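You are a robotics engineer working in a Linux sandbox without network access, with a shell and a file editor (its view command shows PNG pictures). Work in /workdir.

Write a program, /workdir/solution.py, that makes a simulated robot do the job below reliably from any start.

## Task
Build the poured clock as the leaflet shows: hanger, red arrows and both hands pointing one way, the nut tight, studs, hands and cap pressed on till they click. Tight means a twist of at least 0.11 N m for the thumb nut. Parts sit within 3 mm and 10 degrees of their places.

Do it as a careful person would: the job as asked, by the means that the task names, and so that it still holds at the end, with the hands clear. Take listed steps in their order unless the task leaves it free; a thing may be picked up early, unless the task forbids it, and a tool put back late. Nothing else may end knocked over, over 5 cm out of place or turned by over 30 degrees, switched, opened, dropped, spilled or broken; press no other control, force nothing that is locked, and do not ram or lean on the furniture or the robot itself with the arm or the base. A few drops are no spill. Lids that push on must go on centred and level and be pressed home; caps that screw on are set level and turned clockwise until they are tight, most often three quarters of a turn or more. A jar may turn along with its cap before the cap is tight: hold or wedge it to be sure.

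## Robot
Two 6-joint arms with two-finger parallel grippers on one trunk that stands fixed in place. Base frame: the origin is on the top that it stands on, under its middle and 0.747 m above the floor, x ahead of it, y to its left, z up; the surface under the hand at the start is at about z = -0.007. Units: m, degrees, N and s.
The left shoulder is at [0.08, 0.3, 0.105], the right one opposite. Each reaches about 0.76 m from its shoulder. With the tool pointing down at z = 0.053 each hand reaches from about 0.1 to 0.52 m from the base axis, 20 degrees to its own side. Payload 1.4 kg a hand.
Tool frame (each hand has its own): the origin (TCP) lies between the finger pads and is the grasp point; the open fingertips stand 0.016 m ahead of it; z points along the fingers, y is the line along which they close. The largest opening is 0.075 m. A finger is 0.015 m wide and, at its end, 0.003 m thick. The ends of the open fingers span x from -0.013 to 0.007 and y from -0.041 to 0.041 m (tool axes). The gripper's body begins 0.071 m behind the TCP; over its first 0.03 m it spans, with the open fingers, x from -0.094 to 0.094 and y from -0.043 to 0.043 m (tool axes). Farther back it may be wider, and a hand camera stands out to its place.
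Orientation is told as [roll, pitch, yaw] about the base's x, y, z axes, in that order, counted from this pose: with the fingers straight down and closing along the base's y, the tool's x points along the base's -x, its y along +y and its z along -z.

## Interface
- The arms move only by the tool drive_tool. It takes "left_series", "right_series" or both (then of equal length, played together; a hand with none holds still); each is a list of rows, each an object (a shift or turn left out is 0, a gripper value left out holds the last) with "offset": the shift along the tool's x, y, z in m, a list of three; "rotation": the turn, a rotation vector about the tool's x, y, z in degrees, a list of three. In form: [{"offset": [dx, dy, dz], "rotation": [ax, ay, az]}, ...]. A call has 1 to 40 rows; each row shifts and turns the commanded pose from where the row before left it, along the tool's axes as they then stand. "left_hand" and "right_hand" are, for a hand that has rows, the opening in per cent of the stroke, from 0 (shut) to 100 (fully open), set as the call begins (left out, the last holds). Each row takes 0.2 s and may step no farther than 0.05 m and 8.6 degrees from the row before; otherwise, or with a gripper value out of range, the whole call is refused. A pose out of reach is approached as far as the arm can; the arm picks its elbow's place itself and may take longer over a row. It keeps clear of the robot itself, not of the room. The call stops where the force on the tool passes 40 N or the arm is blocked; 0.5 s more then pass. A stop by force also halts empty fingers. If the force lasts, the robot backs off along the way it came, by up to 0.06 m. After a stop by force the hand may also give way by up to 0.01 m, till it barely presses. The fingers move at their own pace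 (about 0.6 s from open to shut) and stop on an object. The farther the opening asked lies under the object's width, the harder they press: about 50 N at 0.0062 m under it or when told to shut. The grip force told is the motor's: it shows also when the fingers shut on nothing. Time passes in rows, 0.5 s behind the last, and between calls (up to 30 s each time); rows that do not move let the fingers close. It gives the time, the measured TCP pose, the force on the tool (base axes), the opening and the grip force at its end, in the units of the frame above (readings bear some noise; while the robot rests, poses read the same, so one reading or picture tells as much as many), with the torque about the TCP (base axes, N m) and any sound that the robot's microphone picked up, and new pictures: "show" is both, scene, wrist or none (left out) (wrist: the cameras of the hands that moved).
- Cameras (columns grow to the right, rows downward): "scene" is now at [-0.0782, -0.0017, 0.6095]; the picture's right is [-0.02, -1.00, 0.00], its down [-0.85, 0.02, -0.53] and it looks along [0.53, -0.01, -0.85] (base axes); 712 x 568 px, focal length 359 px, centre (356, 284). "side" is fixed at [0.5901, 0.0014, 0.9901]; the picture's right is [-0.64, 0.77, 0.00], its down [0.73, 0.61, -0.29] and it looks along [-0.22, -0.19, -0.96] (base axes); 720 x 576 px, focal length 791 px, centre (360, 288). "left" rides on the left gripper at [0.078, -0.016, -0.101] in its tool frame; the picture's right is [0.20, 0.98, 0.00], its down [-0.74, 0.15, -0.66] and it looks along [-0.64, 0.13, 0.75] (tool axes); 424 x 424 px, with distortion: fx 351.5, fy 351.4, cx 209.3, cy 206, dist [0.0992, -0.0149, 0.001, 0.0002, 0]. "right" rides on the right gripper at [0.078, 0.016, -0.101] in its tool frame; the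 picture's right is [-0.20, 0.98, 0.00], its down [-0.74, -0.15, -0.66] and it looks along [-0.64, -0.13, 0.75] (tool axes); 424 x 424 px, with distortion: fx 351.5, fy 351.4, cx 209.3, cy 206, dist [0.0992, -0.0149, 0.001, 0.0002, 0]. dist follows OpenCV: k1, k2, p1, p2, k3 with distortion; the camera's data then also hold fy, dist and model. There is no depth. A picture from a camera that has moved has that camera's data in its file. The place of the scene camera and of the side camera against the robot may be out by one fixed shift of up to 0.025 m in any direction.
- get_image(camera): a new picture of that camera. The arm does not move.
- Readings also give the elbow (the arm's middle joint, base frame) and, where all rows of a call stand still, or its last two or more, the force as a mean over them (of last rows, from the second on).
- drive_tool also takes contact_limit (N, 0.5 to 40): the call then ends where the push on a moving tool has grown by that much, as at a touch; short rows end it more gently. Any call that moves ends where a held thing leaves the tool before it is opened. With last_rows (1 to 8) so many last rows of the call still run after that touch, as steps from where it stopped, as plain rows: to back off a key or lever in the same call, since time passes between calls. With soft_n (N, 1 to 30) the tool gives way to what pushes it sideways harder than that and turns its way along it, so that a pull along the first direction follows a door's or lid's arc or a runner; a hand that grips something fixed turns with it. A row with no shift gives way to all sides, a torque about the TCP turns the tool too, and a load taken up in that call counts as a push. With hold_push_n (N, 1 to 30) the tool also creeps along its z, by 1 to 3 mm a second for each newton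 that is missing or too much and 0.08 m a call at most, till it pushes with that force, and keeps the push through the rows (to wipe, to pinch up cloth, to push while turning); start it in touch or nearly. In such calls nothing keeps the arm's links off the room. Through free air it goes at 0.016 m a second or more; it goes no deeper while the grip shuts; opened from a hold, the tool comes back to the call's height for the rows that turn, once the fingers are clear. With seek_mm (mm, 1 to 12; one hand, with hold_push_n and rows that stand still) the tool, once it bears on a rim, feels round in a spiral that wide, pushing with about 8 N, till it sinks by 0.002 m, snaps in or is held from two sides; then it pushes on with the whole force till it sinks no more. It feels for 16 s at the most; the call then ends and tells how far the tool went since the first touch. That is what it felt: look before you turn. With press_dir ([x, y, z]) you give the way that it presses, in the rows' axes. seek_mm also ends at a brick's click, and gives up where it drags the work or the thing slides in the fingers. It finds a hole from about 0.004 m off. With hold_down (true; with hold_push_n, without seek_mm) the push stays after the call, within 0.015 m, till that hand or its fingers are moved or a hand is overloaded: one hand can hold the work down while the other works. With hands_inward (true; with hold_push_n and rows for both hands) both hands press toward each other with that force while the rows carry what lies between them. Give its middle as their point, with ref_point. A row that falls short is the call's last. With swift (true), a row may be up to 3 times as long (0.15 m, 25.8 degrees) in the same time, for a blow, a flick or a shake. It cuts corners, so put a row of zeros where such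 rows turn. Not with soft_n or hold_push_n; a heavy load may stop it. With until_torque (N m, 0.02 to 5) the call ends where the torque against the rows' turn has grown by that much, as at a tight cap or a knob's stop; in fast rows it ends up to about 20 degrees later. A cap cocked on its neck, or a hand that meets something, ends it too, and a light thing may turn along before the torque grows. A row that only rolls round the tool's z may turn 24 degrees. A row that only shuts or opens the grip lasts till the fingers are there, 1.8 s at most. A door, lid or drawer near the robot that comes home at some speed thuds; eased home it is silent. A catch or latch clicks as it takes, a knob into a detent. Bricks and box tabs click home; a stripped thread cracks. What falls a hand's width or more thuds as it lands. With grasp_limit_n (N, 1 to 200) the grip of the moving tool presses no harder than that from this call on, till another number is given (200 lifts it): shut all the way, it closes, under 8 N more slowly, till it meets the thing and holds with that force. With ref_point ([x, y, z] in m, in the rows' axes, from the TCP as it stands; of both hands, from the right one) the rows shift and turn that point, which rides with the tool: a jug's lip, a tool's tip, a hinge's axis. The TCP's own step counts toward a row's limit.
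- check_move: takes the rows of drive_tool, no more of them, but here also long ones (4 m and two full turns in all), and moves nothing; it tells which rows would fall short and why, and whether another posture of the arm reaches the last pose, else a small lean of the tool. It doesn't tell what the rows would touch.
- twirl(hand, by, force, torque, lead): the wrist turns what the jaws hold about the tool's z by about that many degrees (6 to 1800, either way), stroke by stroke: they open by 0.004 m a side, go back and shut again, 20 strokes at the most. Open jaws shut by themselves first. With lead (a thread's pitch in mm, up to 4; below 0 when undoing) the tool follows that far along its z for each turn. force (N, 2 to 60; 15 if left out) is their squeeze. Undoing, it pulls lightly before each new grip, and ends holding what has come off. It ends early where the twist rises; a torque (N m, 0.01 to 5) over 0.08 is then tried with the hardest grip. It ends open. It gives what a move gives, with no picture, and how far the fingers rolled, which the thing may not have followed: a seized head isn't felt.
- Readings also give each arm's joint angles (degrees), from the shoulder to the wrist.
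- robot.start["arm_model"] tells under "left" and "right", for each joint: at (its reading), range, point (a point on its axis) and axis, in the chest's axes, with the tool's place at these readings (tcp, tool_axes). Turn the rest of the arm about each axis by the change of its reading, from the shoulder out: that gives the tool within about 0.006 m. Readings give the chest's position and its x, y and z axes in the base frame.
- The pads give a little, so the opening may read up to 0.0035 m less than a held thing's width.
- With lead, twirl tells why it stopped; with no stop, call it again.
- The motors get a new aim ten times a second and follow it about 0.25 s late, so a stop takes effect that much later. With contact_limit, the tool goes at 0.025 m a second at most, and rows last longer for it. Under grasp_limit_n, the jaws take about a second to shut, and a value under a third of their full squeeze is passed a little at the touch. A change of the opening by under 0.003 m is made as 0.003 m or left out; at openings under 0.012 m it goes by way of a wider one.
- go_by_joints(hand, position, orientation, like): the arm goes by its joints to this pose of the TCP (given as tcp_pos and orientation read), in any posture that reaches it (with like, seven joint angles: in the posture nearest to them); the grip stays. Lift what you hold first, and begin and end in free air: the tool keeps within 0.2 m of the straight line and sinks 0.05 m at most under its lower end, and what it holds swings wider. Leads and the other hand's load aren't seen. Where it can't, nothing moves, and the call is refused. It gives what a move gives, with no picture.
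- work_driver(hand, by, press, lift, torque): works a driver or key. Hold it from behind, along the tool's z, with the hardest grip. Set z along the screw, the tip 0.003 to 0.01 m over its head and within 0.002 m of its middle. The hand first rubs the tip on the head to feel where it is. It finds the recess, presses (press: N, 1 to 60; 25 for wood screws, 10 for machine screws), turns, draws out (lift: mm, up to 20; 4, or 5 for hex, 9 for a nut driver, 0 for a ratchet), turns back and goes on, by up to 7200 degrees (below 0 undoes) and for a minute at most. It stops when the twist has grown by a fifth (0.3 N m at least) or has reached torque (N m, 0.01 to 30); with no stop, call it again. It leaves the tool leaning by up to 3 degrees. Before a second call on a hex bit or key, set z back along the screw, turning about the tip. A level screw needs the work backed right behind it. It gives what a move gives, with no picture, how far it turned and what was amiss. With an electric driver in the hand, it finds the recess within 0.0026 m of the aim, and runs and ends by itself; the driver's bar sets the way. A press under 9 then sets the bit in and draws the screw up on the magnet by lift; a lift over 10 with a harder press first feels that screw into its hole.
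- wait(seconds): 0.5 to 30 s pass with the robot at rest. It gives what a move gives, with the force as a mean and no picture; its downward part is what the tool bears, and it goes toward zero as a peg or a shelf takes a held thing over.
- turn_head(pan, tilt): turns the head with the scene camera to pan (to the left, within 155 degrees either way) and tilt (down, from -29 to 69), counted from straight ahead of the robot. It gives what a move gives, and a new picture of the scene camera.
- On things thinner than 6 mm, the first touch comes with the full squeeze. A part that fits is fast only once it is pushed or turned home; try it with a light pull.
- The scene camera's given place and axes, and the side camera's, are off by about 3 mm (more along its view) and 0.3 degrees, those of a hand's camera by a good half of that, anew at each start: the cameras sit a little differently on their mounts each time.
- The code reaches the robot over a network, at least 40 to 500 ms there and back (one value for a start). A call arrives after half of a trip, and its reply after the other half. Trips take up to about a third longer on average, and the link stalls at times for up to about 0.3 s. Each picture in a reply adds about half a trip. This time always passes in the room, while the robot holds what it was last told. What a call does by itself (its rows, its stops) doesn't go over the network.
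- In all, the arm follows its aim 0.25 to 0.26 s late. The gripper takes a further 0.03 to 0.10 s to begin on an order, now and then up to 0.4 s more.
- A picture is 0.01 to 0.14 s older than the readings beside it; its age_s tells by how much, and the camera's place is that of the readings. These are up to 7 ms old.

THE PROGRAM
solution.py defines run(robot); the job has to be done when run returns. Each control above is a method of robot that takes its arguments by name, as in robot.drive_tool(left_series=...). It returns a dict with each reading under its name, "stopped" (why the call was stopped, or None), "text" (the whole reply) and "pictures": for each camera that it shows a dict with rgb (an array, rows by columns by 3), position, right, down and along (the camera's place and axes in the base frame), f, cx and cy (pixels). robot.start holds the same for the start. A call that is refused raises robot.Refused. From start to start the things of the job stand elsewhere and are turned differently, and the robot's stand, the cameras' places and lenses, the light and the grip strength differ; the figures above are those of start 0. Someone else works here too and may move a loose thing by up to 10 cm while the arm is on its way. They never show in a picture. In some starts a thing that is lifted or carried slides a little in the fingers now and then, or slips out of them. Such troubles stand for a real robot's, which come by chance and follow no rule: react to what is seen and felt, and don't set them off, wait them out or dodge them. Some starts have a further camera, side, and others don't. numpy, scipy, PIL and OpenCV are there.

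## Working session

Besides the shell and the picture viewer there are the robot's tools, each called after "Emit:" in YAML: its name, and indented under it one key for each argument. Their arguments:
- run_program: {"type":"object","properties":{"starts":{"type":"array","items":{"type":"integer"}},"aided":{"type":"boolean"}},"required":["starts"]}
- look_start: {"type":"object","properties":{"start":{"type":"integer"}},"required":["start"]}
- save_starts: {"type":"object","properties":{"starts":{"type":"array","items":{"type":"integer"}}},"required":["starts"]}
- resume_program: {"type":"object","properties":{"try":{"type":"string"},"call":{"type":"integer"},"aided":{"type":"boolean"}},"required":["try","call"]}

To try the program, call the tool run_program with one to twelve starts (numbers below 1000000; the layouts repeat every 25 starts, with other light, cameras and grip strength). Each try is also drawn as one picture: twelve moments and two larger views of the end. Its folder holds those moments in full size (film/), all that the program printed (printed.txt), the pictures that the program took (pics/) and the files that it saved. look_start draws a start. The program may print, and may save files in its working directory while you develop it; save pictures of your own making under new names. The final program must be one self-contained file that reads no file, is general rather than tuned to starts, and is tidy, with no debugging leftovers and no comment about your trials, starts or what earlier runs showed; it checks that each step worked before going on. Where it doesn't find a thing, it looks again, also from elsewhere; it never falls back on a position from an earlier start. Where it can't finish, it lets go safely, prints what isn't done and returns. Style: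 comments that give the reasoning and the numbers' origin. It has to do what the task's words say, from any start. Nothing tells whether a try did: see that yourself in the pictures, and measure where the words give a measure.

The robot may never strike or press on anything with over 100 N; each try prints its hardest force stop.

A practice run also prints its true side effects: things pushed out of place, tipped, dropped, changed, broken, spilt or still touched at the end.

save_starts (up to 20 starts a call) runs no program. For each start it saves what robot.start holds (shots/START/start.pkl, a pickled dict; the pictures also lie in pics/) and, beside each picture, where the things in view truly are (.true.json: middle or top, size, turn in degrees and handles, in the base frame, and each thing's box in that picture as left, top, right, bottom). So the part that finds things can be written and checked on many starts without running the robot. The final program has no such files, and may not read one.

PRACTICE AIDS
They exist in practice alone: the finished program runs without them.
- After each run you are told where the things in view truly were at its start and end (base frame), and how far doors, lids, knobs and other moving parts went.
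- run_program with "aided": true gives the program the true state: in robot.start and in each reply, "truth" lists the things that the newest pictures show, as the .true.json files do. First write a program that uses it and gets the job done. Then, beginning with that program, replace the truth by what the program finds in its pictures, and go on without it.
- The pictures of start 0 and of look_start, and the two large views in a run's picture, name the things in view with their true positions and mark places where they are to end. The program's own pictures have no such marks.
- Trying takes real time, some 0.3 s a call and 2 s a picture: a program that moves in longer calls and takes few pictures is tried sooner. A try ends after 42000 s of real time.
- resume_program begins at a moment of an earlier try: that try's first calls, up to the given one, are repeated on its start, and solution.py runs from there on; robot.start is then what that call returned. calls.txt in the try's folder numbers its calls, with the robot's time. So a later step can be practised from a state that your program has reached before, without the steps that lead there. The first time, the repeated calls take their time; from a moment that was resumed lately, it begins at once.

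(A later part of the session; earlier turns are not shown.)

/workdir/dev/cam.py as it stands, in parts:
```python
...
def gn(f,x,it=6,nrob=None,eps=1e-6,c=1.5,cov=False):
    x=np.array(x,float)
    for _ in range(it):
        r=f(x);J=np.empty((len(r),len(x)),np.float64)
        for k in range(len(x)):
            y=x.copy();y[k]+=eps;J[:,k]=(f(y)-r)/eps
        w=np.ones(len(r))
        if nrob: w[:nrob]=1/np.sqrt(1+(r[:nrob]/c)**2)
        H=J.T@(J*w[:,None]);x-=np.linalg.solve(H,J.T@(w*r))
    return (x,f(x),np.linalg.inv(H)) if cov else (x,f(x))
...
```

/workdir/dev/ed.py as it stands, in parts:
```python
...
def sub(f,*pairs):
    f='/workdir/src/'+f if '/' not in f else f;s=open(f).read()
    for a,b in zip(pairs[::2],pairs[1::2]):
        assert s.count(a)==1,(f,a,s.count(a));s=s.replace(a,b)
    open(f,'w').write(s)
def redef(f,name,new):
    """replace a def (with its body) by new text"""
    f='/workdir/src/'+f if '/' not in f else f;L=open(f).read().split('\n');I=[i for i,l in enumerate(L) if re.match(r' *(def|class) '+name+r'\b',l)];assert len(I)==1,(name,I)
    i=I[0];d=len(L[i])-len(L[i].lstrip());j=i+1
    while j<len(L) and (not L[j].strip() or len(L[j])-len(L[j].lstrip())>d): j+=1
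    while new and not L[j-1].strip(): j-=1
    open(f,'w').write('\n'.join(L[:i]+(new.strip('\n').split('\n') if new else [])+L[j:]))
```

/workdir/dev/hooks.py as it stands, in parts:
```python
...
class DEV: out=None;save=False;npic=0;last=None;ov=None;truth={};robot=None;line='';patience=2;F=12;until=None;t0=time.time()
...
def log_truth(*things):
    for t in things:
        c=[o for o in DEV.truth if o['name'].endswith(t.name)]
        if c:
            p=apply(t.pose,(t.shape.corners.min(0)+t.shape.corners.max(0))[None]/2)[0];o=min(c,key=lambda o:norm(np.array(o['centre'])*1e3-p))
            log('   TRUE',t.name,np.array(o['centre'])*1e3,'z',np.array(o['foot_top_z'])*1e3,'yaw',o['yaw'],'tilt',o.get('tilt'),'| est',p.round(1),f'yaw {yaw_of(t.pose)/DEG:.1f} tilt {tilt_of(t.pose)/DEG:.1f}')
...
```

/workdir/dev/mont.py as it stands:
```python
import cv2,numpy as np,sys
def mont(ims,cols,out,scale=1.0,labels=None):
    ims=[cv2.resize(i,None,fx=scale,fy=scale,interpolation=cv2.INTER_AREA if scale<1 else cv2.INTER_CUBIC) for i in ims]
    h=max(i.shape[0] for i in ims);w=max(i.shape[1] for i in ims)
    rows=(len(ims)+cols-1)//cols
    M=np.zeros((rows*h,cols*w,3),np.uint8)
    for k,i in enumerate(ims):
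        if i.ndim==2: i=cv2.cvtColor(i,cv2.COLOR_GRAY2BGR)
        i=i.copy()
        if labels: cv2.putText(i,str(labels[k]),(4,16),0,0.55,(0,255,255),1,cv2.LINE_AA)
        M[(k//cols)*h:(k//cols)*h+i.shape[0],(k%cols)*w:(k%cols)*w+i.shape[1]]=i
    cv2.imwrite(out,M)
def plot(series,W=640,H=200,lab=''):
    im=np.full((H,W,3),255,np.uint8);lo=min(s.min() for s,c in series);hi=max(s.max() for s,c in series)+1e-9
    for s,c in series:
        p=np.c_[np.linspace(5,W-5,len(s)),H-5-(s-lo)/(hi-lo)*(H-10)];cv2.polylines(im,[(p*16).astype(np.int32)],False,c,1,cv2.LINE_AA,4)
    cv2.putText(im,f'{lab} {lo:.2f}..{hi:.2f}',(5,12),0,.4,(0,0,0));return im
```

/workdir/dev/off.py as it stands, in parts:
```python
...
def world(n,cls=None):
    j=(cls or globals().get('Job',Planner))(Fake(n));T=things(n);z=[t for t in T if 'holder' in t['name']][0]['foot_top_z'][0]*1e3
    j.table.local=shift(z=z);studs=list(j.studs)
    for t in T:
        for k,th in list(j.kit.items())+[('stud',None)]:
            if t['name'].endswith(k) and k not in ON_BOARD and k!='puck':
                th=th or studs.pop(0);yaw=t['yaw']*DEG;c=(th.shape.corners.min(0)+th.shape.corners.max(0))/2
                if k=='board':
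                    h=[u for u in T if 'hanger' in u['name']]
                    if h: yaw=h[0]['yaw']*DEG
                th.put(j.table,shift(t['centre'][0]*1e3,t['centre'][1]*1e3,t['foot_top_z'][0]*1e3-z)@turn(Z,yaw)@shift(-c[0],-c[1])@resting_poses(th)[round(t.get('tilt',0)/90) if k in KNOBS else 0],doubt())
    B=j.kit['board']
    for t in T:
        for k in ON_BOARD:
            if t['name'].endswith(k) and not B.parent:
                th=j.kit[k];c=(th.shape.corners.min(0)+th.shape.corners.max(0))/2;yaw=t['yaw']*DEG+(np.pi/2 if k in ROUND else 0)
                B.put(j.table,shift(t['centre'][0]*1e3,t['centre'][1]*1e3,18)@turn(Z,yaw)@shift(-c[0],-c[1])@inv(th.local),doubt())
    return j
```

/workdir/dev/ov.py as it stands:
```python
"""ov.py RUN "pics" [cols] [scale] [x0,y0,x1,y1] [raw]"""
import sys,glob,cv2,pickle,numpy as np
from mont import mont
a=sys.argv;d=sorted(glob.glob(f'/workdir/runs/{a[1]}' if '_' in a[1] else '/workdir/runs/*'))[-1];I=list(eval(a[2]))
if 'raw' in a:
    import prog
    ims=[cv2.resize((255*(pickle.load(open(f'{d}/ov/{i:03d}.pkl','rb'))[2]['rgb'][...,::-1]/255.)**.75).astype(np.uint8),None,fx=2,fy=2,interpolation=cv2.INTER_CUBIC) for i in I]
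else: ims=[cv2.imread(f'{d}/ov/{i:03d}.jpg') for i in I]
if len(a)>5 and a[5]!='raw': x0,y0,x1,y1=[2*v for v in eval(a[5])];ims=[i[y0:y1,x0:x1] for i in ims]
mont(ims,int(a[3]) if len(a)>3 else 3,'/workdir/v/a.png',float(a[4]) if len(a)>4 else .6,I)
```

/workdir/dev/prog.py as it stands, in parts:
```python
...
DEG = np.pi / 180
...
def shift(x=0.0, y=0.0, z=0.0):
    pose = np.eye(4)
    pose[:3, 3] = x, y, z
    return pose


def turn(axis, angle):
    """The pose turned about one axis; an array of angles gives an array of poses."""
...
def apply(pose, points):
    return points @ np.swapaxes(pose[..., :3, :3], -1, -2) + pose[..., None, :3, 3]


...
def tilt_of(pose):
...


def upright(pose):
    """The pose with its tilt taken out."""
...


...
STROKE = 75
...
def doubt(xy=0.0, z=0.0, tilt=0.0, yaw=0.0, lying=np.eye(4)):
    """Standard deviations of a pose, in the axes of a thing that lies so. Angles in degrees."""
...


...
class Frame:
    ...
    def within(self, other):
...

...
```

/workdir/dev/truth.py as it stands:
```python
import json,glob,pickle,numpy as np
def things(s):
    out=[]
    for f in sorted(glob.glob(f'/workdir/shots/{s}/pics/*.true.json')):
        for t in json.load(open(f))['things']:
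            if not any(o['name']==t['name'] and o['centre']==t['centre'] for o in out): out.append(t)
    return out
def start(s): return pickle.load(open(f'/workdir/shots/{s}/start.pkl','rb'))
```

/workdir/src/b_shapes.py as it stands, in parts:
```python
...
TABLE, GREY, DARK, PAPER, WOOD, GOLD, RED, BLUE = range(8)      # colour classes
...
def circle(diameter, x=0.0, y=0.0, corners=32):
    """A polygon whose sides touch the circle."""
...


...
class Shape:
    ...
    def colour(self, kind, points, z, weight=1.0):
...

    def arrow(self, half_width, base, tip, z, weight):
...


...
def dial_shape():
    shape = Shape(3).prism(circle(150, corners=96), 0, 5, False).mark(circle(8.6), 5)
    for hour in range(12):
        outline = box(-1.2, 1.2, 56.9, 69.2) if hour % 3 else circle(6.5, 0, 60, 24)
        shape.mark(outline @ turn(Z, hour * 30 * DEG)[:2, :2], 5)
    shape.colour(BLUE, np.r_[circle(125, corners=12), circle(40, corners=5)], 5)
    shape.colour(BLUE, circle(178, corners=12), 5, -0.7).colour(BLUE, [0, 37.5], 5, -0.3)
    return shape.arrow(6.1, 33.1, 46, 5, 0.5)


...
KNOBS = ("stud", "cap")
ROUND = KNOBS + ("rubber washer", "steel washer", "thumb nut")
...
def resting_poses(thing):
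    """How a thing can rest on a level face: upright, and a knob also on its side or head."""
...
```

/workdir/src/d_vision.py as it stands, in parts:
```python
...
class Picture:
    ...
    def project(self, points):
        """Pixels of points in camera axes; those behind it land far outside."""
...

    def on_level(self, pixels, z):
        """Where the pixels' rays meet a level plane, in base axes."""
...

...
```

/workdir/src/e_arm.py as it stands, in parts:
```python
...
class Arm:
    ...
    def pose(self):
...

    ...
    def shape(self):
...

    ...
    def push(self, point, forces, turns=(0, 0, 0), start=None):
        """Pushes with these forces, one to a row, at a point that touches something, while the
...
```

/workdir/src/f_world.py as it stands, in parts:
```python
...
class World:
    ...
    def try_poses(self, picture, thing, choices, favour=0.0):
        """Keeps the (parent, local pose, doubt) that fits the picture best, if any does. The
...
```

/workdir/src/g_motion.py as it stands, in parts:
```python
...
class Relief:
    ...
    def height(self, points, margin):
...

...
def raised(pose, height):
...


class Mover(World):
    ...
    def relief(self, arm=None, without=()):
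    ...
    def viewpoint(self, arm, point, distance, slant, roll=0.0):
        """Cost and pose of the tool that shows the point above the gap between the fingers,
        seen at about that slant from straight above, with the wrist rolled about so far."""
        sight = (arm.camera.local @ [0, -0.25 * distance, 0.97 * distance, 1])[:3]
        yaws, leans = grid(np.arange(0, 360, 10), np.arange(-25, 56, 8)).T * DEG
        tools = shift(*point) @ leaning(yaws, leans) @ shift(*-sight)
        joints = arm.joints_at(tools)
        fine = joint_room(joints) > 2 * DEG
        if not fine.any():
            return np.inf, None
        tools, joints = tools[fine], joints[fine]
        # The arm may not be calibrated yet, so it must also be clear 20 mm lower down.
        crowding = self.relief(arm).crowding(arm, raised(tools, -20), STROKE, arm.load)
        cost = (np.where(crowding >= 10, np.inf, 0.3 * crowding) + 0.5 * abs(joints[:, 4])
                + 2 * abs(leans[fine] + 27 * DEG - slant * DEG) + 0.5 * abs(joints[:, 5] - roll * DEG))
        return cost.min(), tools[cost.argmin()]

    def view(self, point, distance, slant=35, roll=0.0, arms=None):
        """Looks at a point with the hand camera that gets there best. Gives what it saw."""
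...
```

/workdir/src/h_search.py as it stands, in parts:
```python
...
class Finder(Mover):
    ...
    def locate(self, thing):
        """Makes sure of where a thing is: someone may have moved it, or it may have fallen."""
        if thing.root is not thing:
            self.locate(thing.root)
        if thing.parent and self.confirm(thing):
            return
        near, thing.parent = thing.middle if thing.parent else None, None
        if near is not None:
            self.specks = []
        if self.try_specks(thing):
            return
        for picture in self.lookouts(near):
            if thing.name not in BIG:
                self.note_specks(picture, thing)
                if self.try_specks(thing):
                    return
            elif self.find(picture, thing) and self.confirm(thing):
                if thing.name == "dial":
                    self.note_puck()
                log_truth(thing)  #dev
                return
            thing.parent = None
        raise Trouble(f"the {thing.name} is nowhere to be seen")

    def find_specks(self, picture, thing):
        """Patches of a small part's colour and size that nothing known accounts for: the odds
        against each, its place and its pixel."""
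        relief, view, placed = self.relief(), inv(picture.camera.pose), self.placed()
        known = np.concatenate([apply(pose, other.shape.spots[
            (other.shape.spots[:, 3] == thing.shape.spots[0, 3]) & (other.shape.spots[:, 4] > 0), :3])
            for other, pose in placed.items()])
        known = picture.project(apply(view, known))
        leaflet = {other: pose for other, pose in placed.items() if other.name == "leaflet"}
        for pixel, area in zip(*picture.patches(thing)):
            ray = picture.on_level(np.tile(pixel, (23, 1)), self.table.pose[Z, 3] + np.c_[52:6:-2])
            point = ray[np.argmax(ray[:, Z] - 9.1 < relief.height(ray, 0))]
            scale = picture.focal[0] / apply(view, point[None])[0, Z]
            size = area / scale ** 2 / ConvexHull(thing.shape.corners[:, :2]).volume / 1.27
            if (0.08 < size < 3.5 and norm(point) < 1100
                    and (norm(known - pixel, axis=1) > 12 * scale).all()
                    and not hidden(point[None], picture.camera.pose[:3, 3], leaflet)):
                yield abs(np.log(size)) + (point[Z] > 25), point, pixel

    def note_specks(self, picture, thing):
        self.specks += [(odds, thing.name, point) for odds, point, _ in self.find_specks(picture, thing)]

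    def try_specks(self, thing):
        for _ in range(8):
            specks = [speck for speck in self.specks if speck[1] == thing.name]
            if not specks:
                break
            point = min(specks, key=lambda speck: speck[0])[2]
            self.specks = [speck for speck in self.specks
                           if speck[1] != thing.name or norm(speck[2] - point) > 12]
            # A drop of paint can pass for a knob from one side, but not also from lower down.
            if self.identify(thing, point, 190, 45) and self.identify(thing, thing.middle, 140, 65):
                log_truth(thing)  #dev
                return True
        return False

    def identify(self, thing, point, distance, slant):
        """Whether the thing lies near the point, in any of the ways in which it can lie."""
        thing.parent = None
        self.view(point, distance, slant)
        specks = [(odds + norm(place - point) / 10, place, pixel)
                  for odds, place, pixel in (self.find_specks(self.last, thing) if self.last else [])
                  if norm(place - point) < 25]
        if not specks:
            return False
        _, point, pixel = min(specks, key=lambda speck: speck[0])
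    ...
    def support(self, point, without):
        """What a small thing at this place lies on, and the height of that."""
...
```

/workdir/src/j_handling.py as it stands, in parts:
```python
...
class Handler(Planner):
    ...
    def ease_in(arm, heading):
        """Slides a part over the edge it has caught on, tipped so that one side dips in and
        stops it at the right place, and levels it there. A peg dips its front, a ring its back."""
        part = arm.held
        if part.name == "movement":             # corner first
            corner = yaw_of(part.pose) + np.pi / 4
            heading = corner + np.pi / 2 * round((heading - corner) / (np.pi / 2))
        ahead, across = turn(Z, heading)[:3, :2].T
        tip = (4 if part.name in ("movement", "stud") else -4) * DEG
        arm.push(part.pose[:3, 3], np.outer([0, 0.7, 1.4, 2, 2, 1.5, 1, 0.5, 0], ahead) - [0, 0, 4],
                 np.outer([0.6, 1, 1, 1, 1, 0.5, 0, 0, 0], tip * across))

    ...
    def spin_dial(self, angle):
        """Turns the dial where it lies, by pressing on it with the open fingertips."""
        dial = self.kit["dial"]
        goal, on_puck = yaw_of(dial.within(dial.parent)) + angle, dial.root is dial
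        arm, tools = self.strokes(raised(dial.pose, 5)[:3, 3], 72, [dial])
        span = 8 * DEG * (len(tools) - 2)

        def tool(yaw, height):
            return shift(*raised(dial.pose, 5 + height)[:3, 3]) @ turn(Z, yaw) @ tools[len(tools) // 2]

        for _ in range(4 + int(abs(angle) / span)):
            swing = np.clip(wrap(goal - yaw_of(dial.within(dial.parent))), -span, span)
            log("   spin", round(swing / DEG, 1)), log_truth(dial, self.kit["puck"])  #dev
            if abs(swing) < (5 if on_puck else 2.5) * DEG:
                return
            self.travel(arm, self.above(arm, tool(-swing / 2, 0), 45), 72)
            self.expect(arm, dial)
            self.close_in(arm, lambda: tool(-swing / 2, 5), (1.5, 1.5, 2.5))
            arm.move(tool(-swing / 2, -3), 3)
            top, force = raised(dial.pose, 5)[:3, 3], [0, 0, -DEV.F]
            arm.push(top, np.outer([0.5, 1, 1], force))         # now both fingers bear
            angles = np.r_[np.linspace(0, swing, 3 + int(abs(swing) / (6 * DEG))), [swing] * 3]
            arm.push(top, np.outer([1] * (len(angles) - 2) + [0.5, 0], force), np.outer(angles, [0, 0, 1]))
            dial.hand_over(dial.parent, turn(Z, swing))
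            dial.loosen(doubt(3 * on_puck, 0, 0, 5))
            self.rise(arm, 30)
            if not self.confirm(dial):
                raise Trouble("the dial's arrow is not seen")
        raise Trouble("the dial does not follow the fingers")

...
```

```bash
cd /workdir/dev; ./G '032*' | tr '\n' ' ' | sed 's/trial/\n/g'; echo; ./G 031_start21 'specks' surveyed pt stu,cap | awk '/^p/{n=split($0,a,"stud|cap"); printf "%s(%d) ", substr($1,1,4), n-1; next}{print substr($0,1,30)}'; grep specks ../runs/031_start21/log.txt | sed 's/np.float64//g; s/array//g; s/[(), ]\+/ /g'
```

```text
F 12 spin -60 spin -4.6 F 20 spin 60 spin 10.6 spin 1.1 F 7 spin -60 spin -13.4 spin -1.8 plan movement left lean 12 way 18 tip 0 cost 0.4 pick 0 1 stations in hand [-0.52 -0.06 -0.58 0.03 -0.08 -0.22] 
 [0.6 0.0 0.6] 
 [-0.7 0.4 5.6] ~ [0.8 0.2 5.5] ~ [-2.9 1.4 5.4] [-0.2 -0.4 5.4] ~ [1.6 5.4 5.5] ~ [1.8 0.3 5.1] [0.1 -0.5 5.3] ~ [0.2 -0.5 -0.3] 
 [-0.2 0.6 5.3] ~ [-0.4 -0.0 5.4] ~ [1.5 4.9 5.3] [-0.0 -0.8 -0.6] 
 [0.1 0.7 5.2] ~ [-0.3 -0.2 5.2] ~ [2.7 4.9 5.3] [1.6 2.0 5.2] ~ [0.0 -0.5 -0.2] 
 [-1.2 0.5 5.3] ~ [-0.2 -0.6 -0.1] 
 [-0.6 0.8 5.2] ~ [0.5 0.5 5.3] ~ [-3 1.1 5.4] [-0.1 -1.0 5.0] ~ [-0.4 -0.7 5.3] ~ [-0.6 -2.1 5.3] [0.0 0.2 5.2] ~ [-0.2 -0.4 5.4] ~ [1.3 4.5 5.3] [1.1 1.0 5.2] ~ [0.0 -0.7 -0.2] 
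 [-0.4 0.5 5.1] [-0.3 0.5 5.1] ~ [0.6 0.3 5.2] ~ [-3.2 2.0 5.3] [0.5 0.6 5.2] ~ [-0.1 -0.4 5.4] ~ [1.0 5.5 5.3] [0 0.9 5.1] ~ [-0.4 0.2 5.2] ~ [1.3 5.1 5.3] [1.6 0.3 5.1] ~ [-1.4 0.8 5.7] ~ [-0.2 -0.6 0.0] end 284 calls 124 pictures real 262s 
p13:(14) p14:(14) p15:(14) p16:(14) p17:(0) p18:(14) p19:(14) stud [498 -173 6] yaw -31 tilt
p20:(14) p21:(14) stud [409 29 6] yaw -52 tilt 0
p22:(15) p23:(1) p24:(12) p25:(14) p26:(14) p27:(0) p28:(1) p29:(14) p30:(14) p31:(14) p32:(14) p33:(14) stud [373 -270 6] yaw 60 tilt 
p34:(2) p35:(0) p36:(14) p37:(17) p38:(14) p39:(14) p40:(14) stud [234 -302 6] yaw -108 til
p41:(15) p42:(16) cap [298 7 5] yaw 162 tilt 0 |
holder [257 145 15] yaw 117 ti
board [366 -170 11] yaw -90 ti
dial [361 333 36] yaw -172 til
movement [182 -139 27] yaw 59 
== surveyed call 92 real 134s
specks [ 1.8 'stud' [ 504. -172. 7.] 1.5 'stud' [415. 31. 7.] 2.3 'stud' [357. 307. 49.] 1.8 'stud' [ 385. -159. 15.] 1.6 'stud' [ 385. -192. 15.] 0.8 'stud' [ 378. -267. 7.] 1.2 'stud' [ 328. -106. 15.] 0.7 'stud' [ 242. -200. 7.] 0.9 'cap' [302. 9. 7.] 2.7 'stud' [356. 312. 49.] 0.6 'stud' [415. 33. 7.] 0.1 'stud' [ 505. -170. 7.] 2.1 'stud' [ 416. -152. 15.] 0.5 'stud' [ 386. -196. 15.] 0.6 'stud' [ 327. -110. 15.] 0.1 'stud' [ 327. -169. 15.] 0.0 'stud' [ 380. -267. 7.] 0.7 'stud' [ 326. -224. 17.] 0.0 'stud' [ 242. -199. 7.] 0.4 'cap' [301. 11. 7.] 0.8 'stud' [ 502. -173. 7.] 1.4 'stud' [ 378. -269. 7.] 2.0 'stud' [ 383. -168. 15.] 1.9 'stud' [ 325. -121. 15.] 2.3 'stud' [326. -99. 15.] 0.6 'stud' [ 240. -202. 7.] 0.3 'stud' [414. 29. 7.] 1.3 'stud' [355. 302. 49.] 2.9 'stud' [342. 319. 49.] 1.1 'stud' [293. 328. 43.] 3.0 'stud' [307. 373. 49.] 2.3 'cap' [557. 167. 49.] 0.5 'cap' [300. 7. 7.] ]
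```

```bash
cd /workdir/dev; export OMP_NUM_THREADS=1; python ov.py 031_start21 "[13,14,15,16,24,25,26,29,30,31,32,33]" 6 0.62 110,20,310,200 raw
```

```text
(no output)
```

View /workdir/v/a.png

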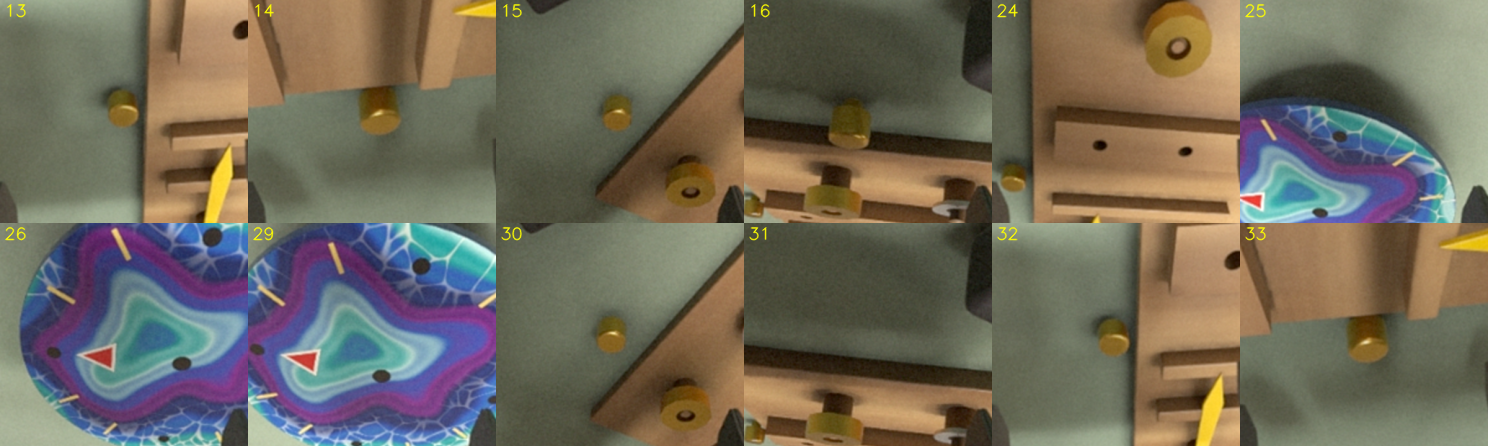

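```bash
cd /workdir/dev; export OMP_NUM_THREADS=1; python - <<'EOF'
from off import *
for n in range(0,26):
    j=world(n);B=j.kit['board'];o=[]
    for s in j.studs+[j.kit['cap']]:
        if s.parent and (s.local[2,3]>1 or tilt_of(s.pose)>.1): o.append(f"{s.name} {s.within(B)[:3,3].round()} t{tilt_of(s.pose)/DEG:.0f}")
    if o: print(n,*o)
EOF
```

```text
0 stud [ 79. -91.   8.] t0
1 stud [-32. 124.   5.] t90
5 stud [ 7.  3. 11.] t90
6 stud [ -4. -49.   8.] t0
12 stud [-32.  31.  11.] t90 stud [ 83. -90.   8.] t0
13 stud [ 74. -60.   8.] t0
15 stud [  88. -108.    8.] t0
17 stud [85.  8.  8.] t0
19 stud [-22.  -0.   8.] t0
22 stud [-115.  -44.   14.] t180
25 stud [ 80. -92.   8.] t0
```

```bash
cd /workdir/dev; export OMP_NUM_THREADS=1; PYTHONPATH=. python - <<'EOF'
from ed import *
sub('./off.py',"t['foot_top_z'][0]*1e3-z)@turn","(t['foot_top_z'][0]*1e3-z if k not in KNOBS else 7.6*(t['foot_top_z'][0]*1e3-z>3)))@turn")
sub('b_shapes.py','''    return shape.arrow(6.1''','''    shape.colour(GOLD, circle(124, corners=12) @ turn(Z, 15 * DEG)[:2, :2], 5, 0.01)
    return shape.arrow(6.1''')
sub('g_motion.py','''        crowding = self.relief(arm).crowding(arm, raised(tools, -20), STROKE, arm.load)
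''','''        relief = self.relief(arm)
        crowding = relief.crowding(arm, raised(tools, -20), STROKE, arm.load)
        if distance < 200:              # a small thing must be seen down to its foot
            rays = (tools @ arm.camera.local)[:, None, :3, 3] - point
            rays = point + rays * np.c_[12:120:3] / distance - [0, 0, 6]
            crowding += 3 * (rays[..., Z] < relief.height(rays, 0)).any(1)
''')
redef('h_search.py','try_specks','''
    def try_specks(self, thing):
        """Looks at the likeliest places. A drop of paint can pass for a knob from one side,
        and a knob on its side for an upright one, so a second look from lower down decides."""
        for _ in range(10):
            specks = [speck for speck in self.specks if speck[1] == thing.name]
            if not specks:
                break
            point = min(specks, key=lambda speck: speck[0])[2]
            self.specks = [speck for speck in self.specks
                           if speck[1] != thing.name or norm(speck[2] - point) > 14]
            self.view(point, 190, 45)
            specks = [(odds + norm(place - point) / 10, place)
                      for odds, place in (self.find_specks(self.last, thing) if self.last else [])
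                      if norm(place - point) < 25 and odds < 2]
            if specks and self.identify(thing, min(specks, key=lambda speck: speck[0])[1]):
                point, thing.parent = thing.middle, None
                self.view(point, 140, 65)
                if self.last and self.identify(thing, point):
                    log_truth(thing)  #dev
                    return True
        return False
''')
redef('h_search.py','identify','''
    def identify(self, thing, point):
        """Whether the newest picture shows the thing in line with the point, lying in any way."""
        pixel = self.last.project(apply(inv(self.last.camera.pose), point[None]))
        (parent, z), choices = self.support(point, thing), []
        for lying in resting_poses(thing):
            middle = apply(lying, thing.shape.middle[None])[0]
            place = upright(inv(parent.pose) @ shift(*self.last.on_level(pixel, z + middle[Z])[0, :2], z))
            any_way = thing.name in ROUND and abs(lying[Z, Z]) > 0.5
            sigmas = doubt(np.ptp(thing.shape.corners[:, Y]) / 7, 0.15, 0.3, 0 if any_way else 15, lying)
            choices += [(parent, place @ turn(Z, angle * DEG) @ shift(*-middle[:2]) @ lying, sigmas)
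                        for angle in range(0, 360, 360 if any_way else 30)]
        if self.try_poses(self.last, thing, choices, 0.08 * (thing.name in KNOBS)) < 1.05:
            thing.parent = None
        return bool(thing.parent)
''')
sub('h_search.py','(point[Z] > 25), point, pixel','(point[Z] > 25), point','for odds, point, _ in','for odds, point in','''        against each, its place and its pixel."""''','''        against each, and its place."""''')
sub('j_handling.py','''        arm.push(part.pose[:3, 3], np.outer([0, 0.7, 1.4, 2, 2, 1.5, 1, 0.5, 0], ahead) - [0, 0, 4],
                 np.outer([0.6, 1, 1, 1, 1, 0.5, 0, 0, 0], tip * across))''','''        force, tipped, twisted = np.array([[0, 0.7, 1.4, 1.8, 1.8, 1.4, 1.2, 1.2, 1.2, 1.2, 0.5, 0],
                                           [0.6, 1, 1, 1, 1, 0.5, 0, 0, 0, 0, 0, 0],
                                           [0, 0, 0, 0, 0, 2, 2, 0.7, -0.7, -2, 0, 0]])[..., None]
        arm.push(part.pose[:3, 3], force * ahead - [0, 0, 4], tipped * tip * across + twisted * [0, 0, DEG])''',
'''            top, force = raised(dial.pose, 5)[:3, 3], [0, 0, -DEV.F]
''','''            # It slides easily while it turns, which is used to keep it over the puck's middle.
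            top = raised(dial.pose, 5)[:3, 3]
            inward = np.clip(0.15 * (self.kit["puck"].middle - top)[:2], -1.5, 1.5)
            force = [*inward, -12] if on_puck else [0, 0, -7]
''')
EOF
python build.py run; python t_plan.py "[1,5,12,22,13,24]"
```

```text
   1 0l     1l     1l       80:4r     1l     1l     X35    1r     1l     1r     1l     2l     2l      4s
   5 0l     1r     1r      -50:4r     1r     0r     X28    1l     1r     1l     0r     1r     X24     4s
  12 0l     6rl    1r      -80:4l     1r     0r     X32    1r     1r     1l     0r     0r     2l      4s
  22 0r     1r     1r        0:4l     1r     0r     X35    1r     2r     4r     1r     3r     2r      4s
  13 X29    1r     1r      -90:4l     1r     0r     1r     1l     1r     2r     0r     0r     2l      4s
  24 0l     1r     0l        0:5r     1l     1r     1r     1r     X27    -      1r     1r     2l      4s
```

Emit:
run_program:
  starts: [2,8,6,16]
  aided: true

```text
start 2: the program ran to its end; ended at 656 s after 424 calls; force stops 0; side effects: clock hanger is still touched; clock cushion is still touched; picture: runs/033_start2/film.png
truly, at the start (base frame, m): clock holder middle [0.427, 0.157, 0.009], turned -171.0 degrees; clock movement middle [0.168, 0.162, 0.021], turned -47.0 degrees; steel hanger middle [0.454, -0.034, 0.012], turned -79.0 degrees; rubber washer middle [0.318, -0.06, 0.012], turned -169.0 degrees; poured dial middle [0.372, 0.362, 0.03], turned -127.0 degrees; steel washer middle [0.327, -0.109, 0.012], turned -169.0 degrees; thumb nut middle [0.337, -0.159, 0.015], turned -169.0 degrees; hour stud middle [0.164, 0.044, 0.0], turned 60.0 degrees; hour stud middle [0.278, 0.028, 0.0], turned -88.0 degrees; hour stud middle [0.563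, -0.126, 0.0], turned 179.0 degrees; hour stud middle [0.423, 0.029, 0.0], turned 87.0 degrees; hour hand middle [0.484, -0.095, 0.014], turned 101.0 degrees; minute hand middle [0.48, -0.146, 0.014], turned 101.0 degrees; red cap middle [0.282, 0.157, -0.001], turned -28.0 degrees; wooden puck middle [0.372, 0.362, 0.01], turned -167.0 degrees; parts board middle [0.413, -0.103, 0.005], turned -79.0 degrees
truly, at the end (base frame, m): clock holder middle [0.427, 0.157, 0.009], turned -171.0 degrees; clock movement middle [0.425, 0.169, 0.033], turned -171.0 degrees; steel hanger middle [0.426, 0.144, 0.023], turned -175.0 degrees; rubber washer middle [0.425, 0.168, 0.033], turned -135.0 degrees; poured dial middle [0.372, 0.362, 0.03], turned -127.0 degrees; steel washer middle [0.327, -0.109, 0.012], turned -169.0 degrees; thumb nut middle [0.337, -0.158, 0.015], turned -169.0 degrees; hour stud middle [0.164, 0.044, 0.0], turned 60.0 degrees; hour stud middle [0.278, 0.028, 0.0], turned -88.0 degrees; hour stud middle [0.563, -0.126, 0.0], turned 179.0 degrees; hour stud middle [0.423, 0.029, 0.0], turned 87.0 degrees; hour hand middle [0.484, -0.094, 0.014], turned 101.0 degrees; minute hand middle [0.48, -0.146, 0.014], turned 101.0 degrees; red cap middle [0.282, 0.157, -0.001], turned -28.0 degrees; wooden puck middle [0.372, 0.362, 0.01], turned -167.0 degrees; leaflet middle [0.657, 0.124, 0.126], turned -84.0 degrees
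the movement is not seen where it should be
the robot refused a move: row 1 steps farther than a row can; nothing moved
the rubber washer does not go into its place
the rubber washer does not go into its place
the rubber washer does not go into its place
Stopping: the rubber washer could not be put in its place.
Not done: rubber washer, dial, steel washer, thumb nut, stud, stud, stud, stud, hour hand, minute hand, cap

start 8: the program ran to its end; ended at 658 s after 397 calls; force stops 1, the hardest at 45 N; side effects: clock stud2 is still touched; picture: runs/033_start8/film.png
truly, at the start (base frame, m): clock holder middle [0.405, 0.092, 0.012], turned 176.0 degrees; clock movement middle [0.23, 0.154, 0.024], turned 48.0 degrees; steel hanger middle [0.484, -0.106, 0.014], turned -91.0 degrees; rubber washer middle [0.345, -0.104, 0.015], turned 179.0 degrees; poured dial middle [0.446, 0.36, 0.033], turned -112.0 degrees; steel washer middle [0.344, -0.154, 0.014], turned 179.0 degrees; thumb nut middle [0.343, -0.204, 0.017], turned 179.0 degrees; hour stud middle [0.388, -0.297, 0.002], turned 80.0 degrees; hour stud middle [0.255, -0.199, 0.002], turned -146.0 degrees; hour stud middle [0.391, -0.264, 0.002], turned 133.0 degrees; hour stud middle [0.17, 0.034, 0.002], turned 35.0 degrees; hour hand middle [0.501, -0.172, 0.017], turned 89.0 degrees; minute hand middle [0.486, -0.222, 0.017], turned 89.0 degrees; red cap middle [0.416, -0.039, 0.001], turned -144.0 degrees; parts board middle [0.429, -0.166, 0.008], turned -91.0 degrees; leaflet middle [0.677, 0.015, 0.128], turned -88.0 degrees
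truly, at the end (base frame, m): clock holder middle [0.405, 0.092, 0.012], turned 176.0 degrees; clock movement middle [0.392, 0.088, 0.042], turned -157.0 degrees; steel hanger middle [0.401, 0.066, 0.031], turned -160.0 degrees; rubber washer middle [0.392, 0.087, 0.033], turned -137.0 degrees; poured dial middle [0.392, 0.087, 0.037], turned -158.0 degrees; steel washer middle [0.392, 0.087, 0.04], turned -133.0 degrees; thumb nut middle [0.392, 0.088, 0.045], turned -138.0 degrees; hour stud middle [0.255, -0.199, 0.002], turned -146.0 degrees; hour stud middle [0.399, 0.047, 0.049], turned -108.0 degrees; hour stud middle [0.17, 0.034, 0.002], turned 35.0 degrees; hour hand middle [0.501, -0.172, 0.017], turned 89.0 degrees; red cap middle [0.416, -0.039, 0.001], turned -144.0 degrees; parts board middle [0.429, -0.166, 0.008], turned -91.0 degrees; leaflet middle [0.677, 0.015, 0.128], turned -88.0 degrees; wooden puck middle [0.446, 0.36, 0.013], turned -152.0 degrees
the right arm stopped: stopped in row 4 (right hand): the force on the tool passed its limit at 45 N (the readings are from after the stop); the commanded pose is now the measured one
the stud did not click
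the holder is not seen where it should be
the holder is not seen where it should be
Stopping: the stud could not be put in its place.
Not done: stud, stud, stud, stud, hour hand, minute hand, cap

start 6: the program ran to its end; ended at 528 s after 246 calls; force stops 0; side effects: none; picture: runs/033_start6/film.png
truly, at the start (base frame, m): clock holder middle [0.374, -0.222, 0.007], turned -104.0 degrees; clock movement middle [0.147, -0.108, 0.019], turned -165.0 degrees; steel hanger middle [0.361, -0.406, 0.009], turned -86.0 degrees; rubber washer middle [0.222, -0.416, 0.01], turned -176.0 degrees; poured dial middle [0.411, 0.094, 0.028], turned -151.0 degrees; steel washer middle [0.226, -0.465, 0.009], turned -176.0 degrees; thumb nut middle [0.229, -0.515, 0.013], turned -176.0 degrees; hour stud middle [0.476, -0.092, -0.003], turned 31.0 degrees; hour stud middle [0.501, -0.398, -0.003], turned -65.0 degrees; hour stud middle [0.153, -0.184, -0.003], turned 38.0 degrees; hour stud middle [0.262, -0.468, 0.005], turned 173.0 degrees; hour hand middle [0.383, -0.469, 0.012], turned 94.0 degrees; minute hand middle [0.373, -0.52, 0.012], turned 94.0 degrees; red cap middle [0.415, -0.076, -0.003], turned -137.0 degrees; parts board middle [0.311, -0.469, 0.003], turned -86.0 degrees
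truly, at the end (base frame, m): clock holder middle [0.374, -0.222, 0.007], turned -104.0 degrees; clock movement middle [0.361, -0.219, 0.031], turned -104.0 degrees; steel hanger middle [0.384, -0.225, 0.02], turned -103.0 degrees; rubber washer middle [0.36, -0.219, 0.022], turned -124.0 degrees; poured dial middle [0.411, 0.094, 0.028], turned -151.0 degrees; thumb nut middle [0.229, -0.515, 0.013], turned -176.0 degrees; hour stud middle [0.476, -0.092, -0.003], turned 31.0 degrees; hour stud middle [0.501, -0.398, -0.003], turned -65.0 degrees; hour stud middle [0.153, -0.184, -0.003], turned 38.0 degrees; hour stud middle [0.262, -0.468, 0.005], turned 173.0 degrees; hour hand middle [0.383, -0.469, 0.012], turned 94.0 degrees; minute hand middle [0.373, -0.52, 0.012], turned 94.0 degrees; red cap middle [0.415, -0.076, -0.003], turned -137.0 degrees
the rubber washer is not seen where it was set down
there is no clear way for the left arm
there is no clear way for the right arm
Stopping: the rubber washer could not be put in its place.
Not done: rubber washer, dial, steel washer, thumb nut, stud, stud, stud, stud, hour hand, minute hand, cap

start 16: the program ran to its end; ended at 658 s after 399 calls; force stops 0; side effects: clock hanger is still touched; clock cushion is still touched; picture: runs/033_start16/film.png
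truly, at the start (base frame, m): clock holder middle [0.387, 0.133, 0.009], turned -84.0 degrees; clock movement middle [0.242, 0.081, 0.021], turned 8.0 degrees; steel hanger middle [0.519, -0.119, 0.011], turned -82.0 degrees; rubber washer middle [0.381, -0.138, 0.012], turned -172.0 degrees; poured dial middle [0.344, 0.349, 0.03], turned -140.0 degrees; steel washer middle [0.388, -0.187, 0.011], turned -172.0 degrees; thumb nut middle [0.395, -0.237, 0.014], turned -172.0 degrees; hour stud middle [0.526, 0.006, -0.001], turned 106.0 degrees; hour stud middle [0.243, -0.006, -0.001], turned -111.0 degrees; hour stud middle [0.164, 0.089, -0.001], turned -64.0 degrees; hour stud middle [0.277, -0.02, -0.001], turned -150.0 degrees; hour hand middle [0.545, -0.181, 0.014], turned 98.0 degrees; minute hand middle [0.538, -0.232, 0.014], turned 98.0 degrees; red cap middle [0.312, -0.003, -0.002], turned 158.0 degrees; parts board middle [0.473, -0.185, 0.005], turned -82.0 degrees; leaflet middle [0.656, 0.161, 0.125], turned -89.0 degrees
truly, at the end (base frame, m): clock holder middle [0.387, 0.133, 0.009], turned -84.0 degrees; clock movement middle [0.374, 0.132, 0.033], turned -83.0 degrees; steel hanger middle [0.398, 0.136, 0.022], turned -82.0 degrees; rubber washer middle [0.374, 0.132, 0.033], turned -147.0 degrees; poured dial middle [0.344, 0.349, 0.03], turned -140.0 degrees; steel washer middle [0.388, -0.187, 0.011], turned -172.0 degrees; thumb nut middle [0.395, -0.237, 0.014], turned -172.0 degrees; hour stud middle [0.526, 0.006, -0.001], turned 106.0 degrees; hour stud middle [0.243, -0.006, -0.001], turned -111.0 degrees; hour stud middle [0.164, 0.089, -0.001], turned -64.0 degrees; hour stud middle [0.277, -0.02, -0.001], turned -150.0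 degrees; hour hand middle [0.545, -0.181, 0.014], turned 98.0 degrees; minute hand middle [0.538, -0.232, 0.014], turned 98.0 degrees; red cap middle [0.312, -0.003, -0.002], turned 158.0 degrees; leaflet middle [0.656, 0.161, 0.125], turned -89.0 degrees; parts board middle [0.473, -0.185, 0.005], turned -82.0 degrees
the rubber washer does not go into its place
the rubber washer does not go into its place
the rubber washer does not go into its place
Stopping: the rubber washer could not be put in its place.
Not done: rubber washer, dial, steel washer, thumb nut, stud, stud, stud, stud, hour hand, minute hand, cap
```

```bash
cd /workdir/dev; ./G 033_start8 'put rubber' 'held stud' | cut -c1-330 | sed 's/ call.*s\b//' | tr '\n' ';'; echo;  ./G 033_start8 'held stud' TROUBLE ct | cut -c1-150
```

```text
== put rubber washer;plan dial right lean 90 way 19 tip 2 cost 4.2 pick 1.8 1 stations;route arch 1 crowding 0.2 rows 23.4;== held dial [-0.2 -1.3 26.3] [-0.2 -1.0 13.8];== put dial;spin 0.1;plan steel washer right lean 28 way 12 tip 0 cost 1.3 pick 0 1 stations;in hand [-0.12 0.46 0.91 0.39 -0.35 -0.21];== held steel washer [-1.4 0.3 26.3] [0.4 -0.0 18.6] [1.6 0.8 12.6] ~ [1.5 0.4 12.7] ~ [2.2 0.8 12.3] [0.2 -0.6 6.2];== put steel washer;plan thumb nut right lean 28 way 11 tip 0 cost 0.6 pick 0 1 stations;in hand [0.74 -1.26 1.21 0.34 -0.02 0.08];== held thumb nut [0.0 0.5 16.5] [0.4 1.1 8.0] [-0.8 -0.3 0.7];== put thumb nut;stroke 0 0 height 6.3 drift -0.2;stroke 240 0 height 5.9 drift -0.8;stroke 480 0 height 4.8 drift -1.2;stroke 720 0 height 4.2 drift -1.4;stroke 960 0 height 3.4 drift -2.7;stroke 1200 0 height 2.8 drift -3;stroke 1440 0 height 2.1 drift -4.1;stroke 1680 0 height 1.4 drift -5.3;spin 5.3;spin 1.1;stroke 1880 0 height 1.4 drift -1;stroke 2120 0 height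 0.8 drift -1.2;stroke 2360 0 height 0.2 drift -1.6;stroke 2460 1 height 0.1 drift -1.1;stroke 2560 2 height 0.1 drift 0.3;plan stud right lean 24 way 27 tip 0 cost 1.6 pick 0.6 4 stations;in hand [-0.46 -0.98 -1.02 -0.99 0.45 0.09];== held stud;
== held stud call 367 real 741s
c368 r 21r at [398.5 43.7 79] lag [-1.3 1.4 -0.9] F [-0 -1 -1] op 10.6
c370 r 3r at [398.1 42.9 62.1] lag [-1.8 -1.2 -2.5] F [0 -0 -0] op 10.6
c372 r 5r at [399.6 41.9 56.9] lag [-3 -0.5 -7.3] F [-3 -2 1] op 10.6 [1.6 1.3 3.8]
c374 r 12r at [398 41.1 54.4] lag [-4.1 -4.8 -9.7] F [1 1 2] op 10.6 ~ [0.4 -0.2 1.1]
c376 r 4r at [398 40.8 53.8] lag [-7.1 -9.6 -19.1] F [-3 -2 3] op 10.6
c377 r 4r at [397 40.8 51.7] lag [-18.5 -23.4 -43.6] F [-0 1 10] op 10.6
c378 r 4r at [395.6 39.7 48.6] lag [-28.7 -35 -61.4] F [-2 -2 16] op 10.6
c379 r 4r at [394.6 39 45.7] lag [-40 -47.7 -77.6] F [-1 -2 20] op 10.6
c380 r 4r at [392.2 36.9 39.8] lag [-48.4 -57.3 -86] F [-0 -2 23] op 10.8
c381 r 4r at [388.5 21 38] lag [-53.5 -51 -93.9] F [2 1 7] op 10.8 stopped in row 4 (right hand): the force on the tool passed its limit at 45 N (the 
TROUBLE the stud did not click
```

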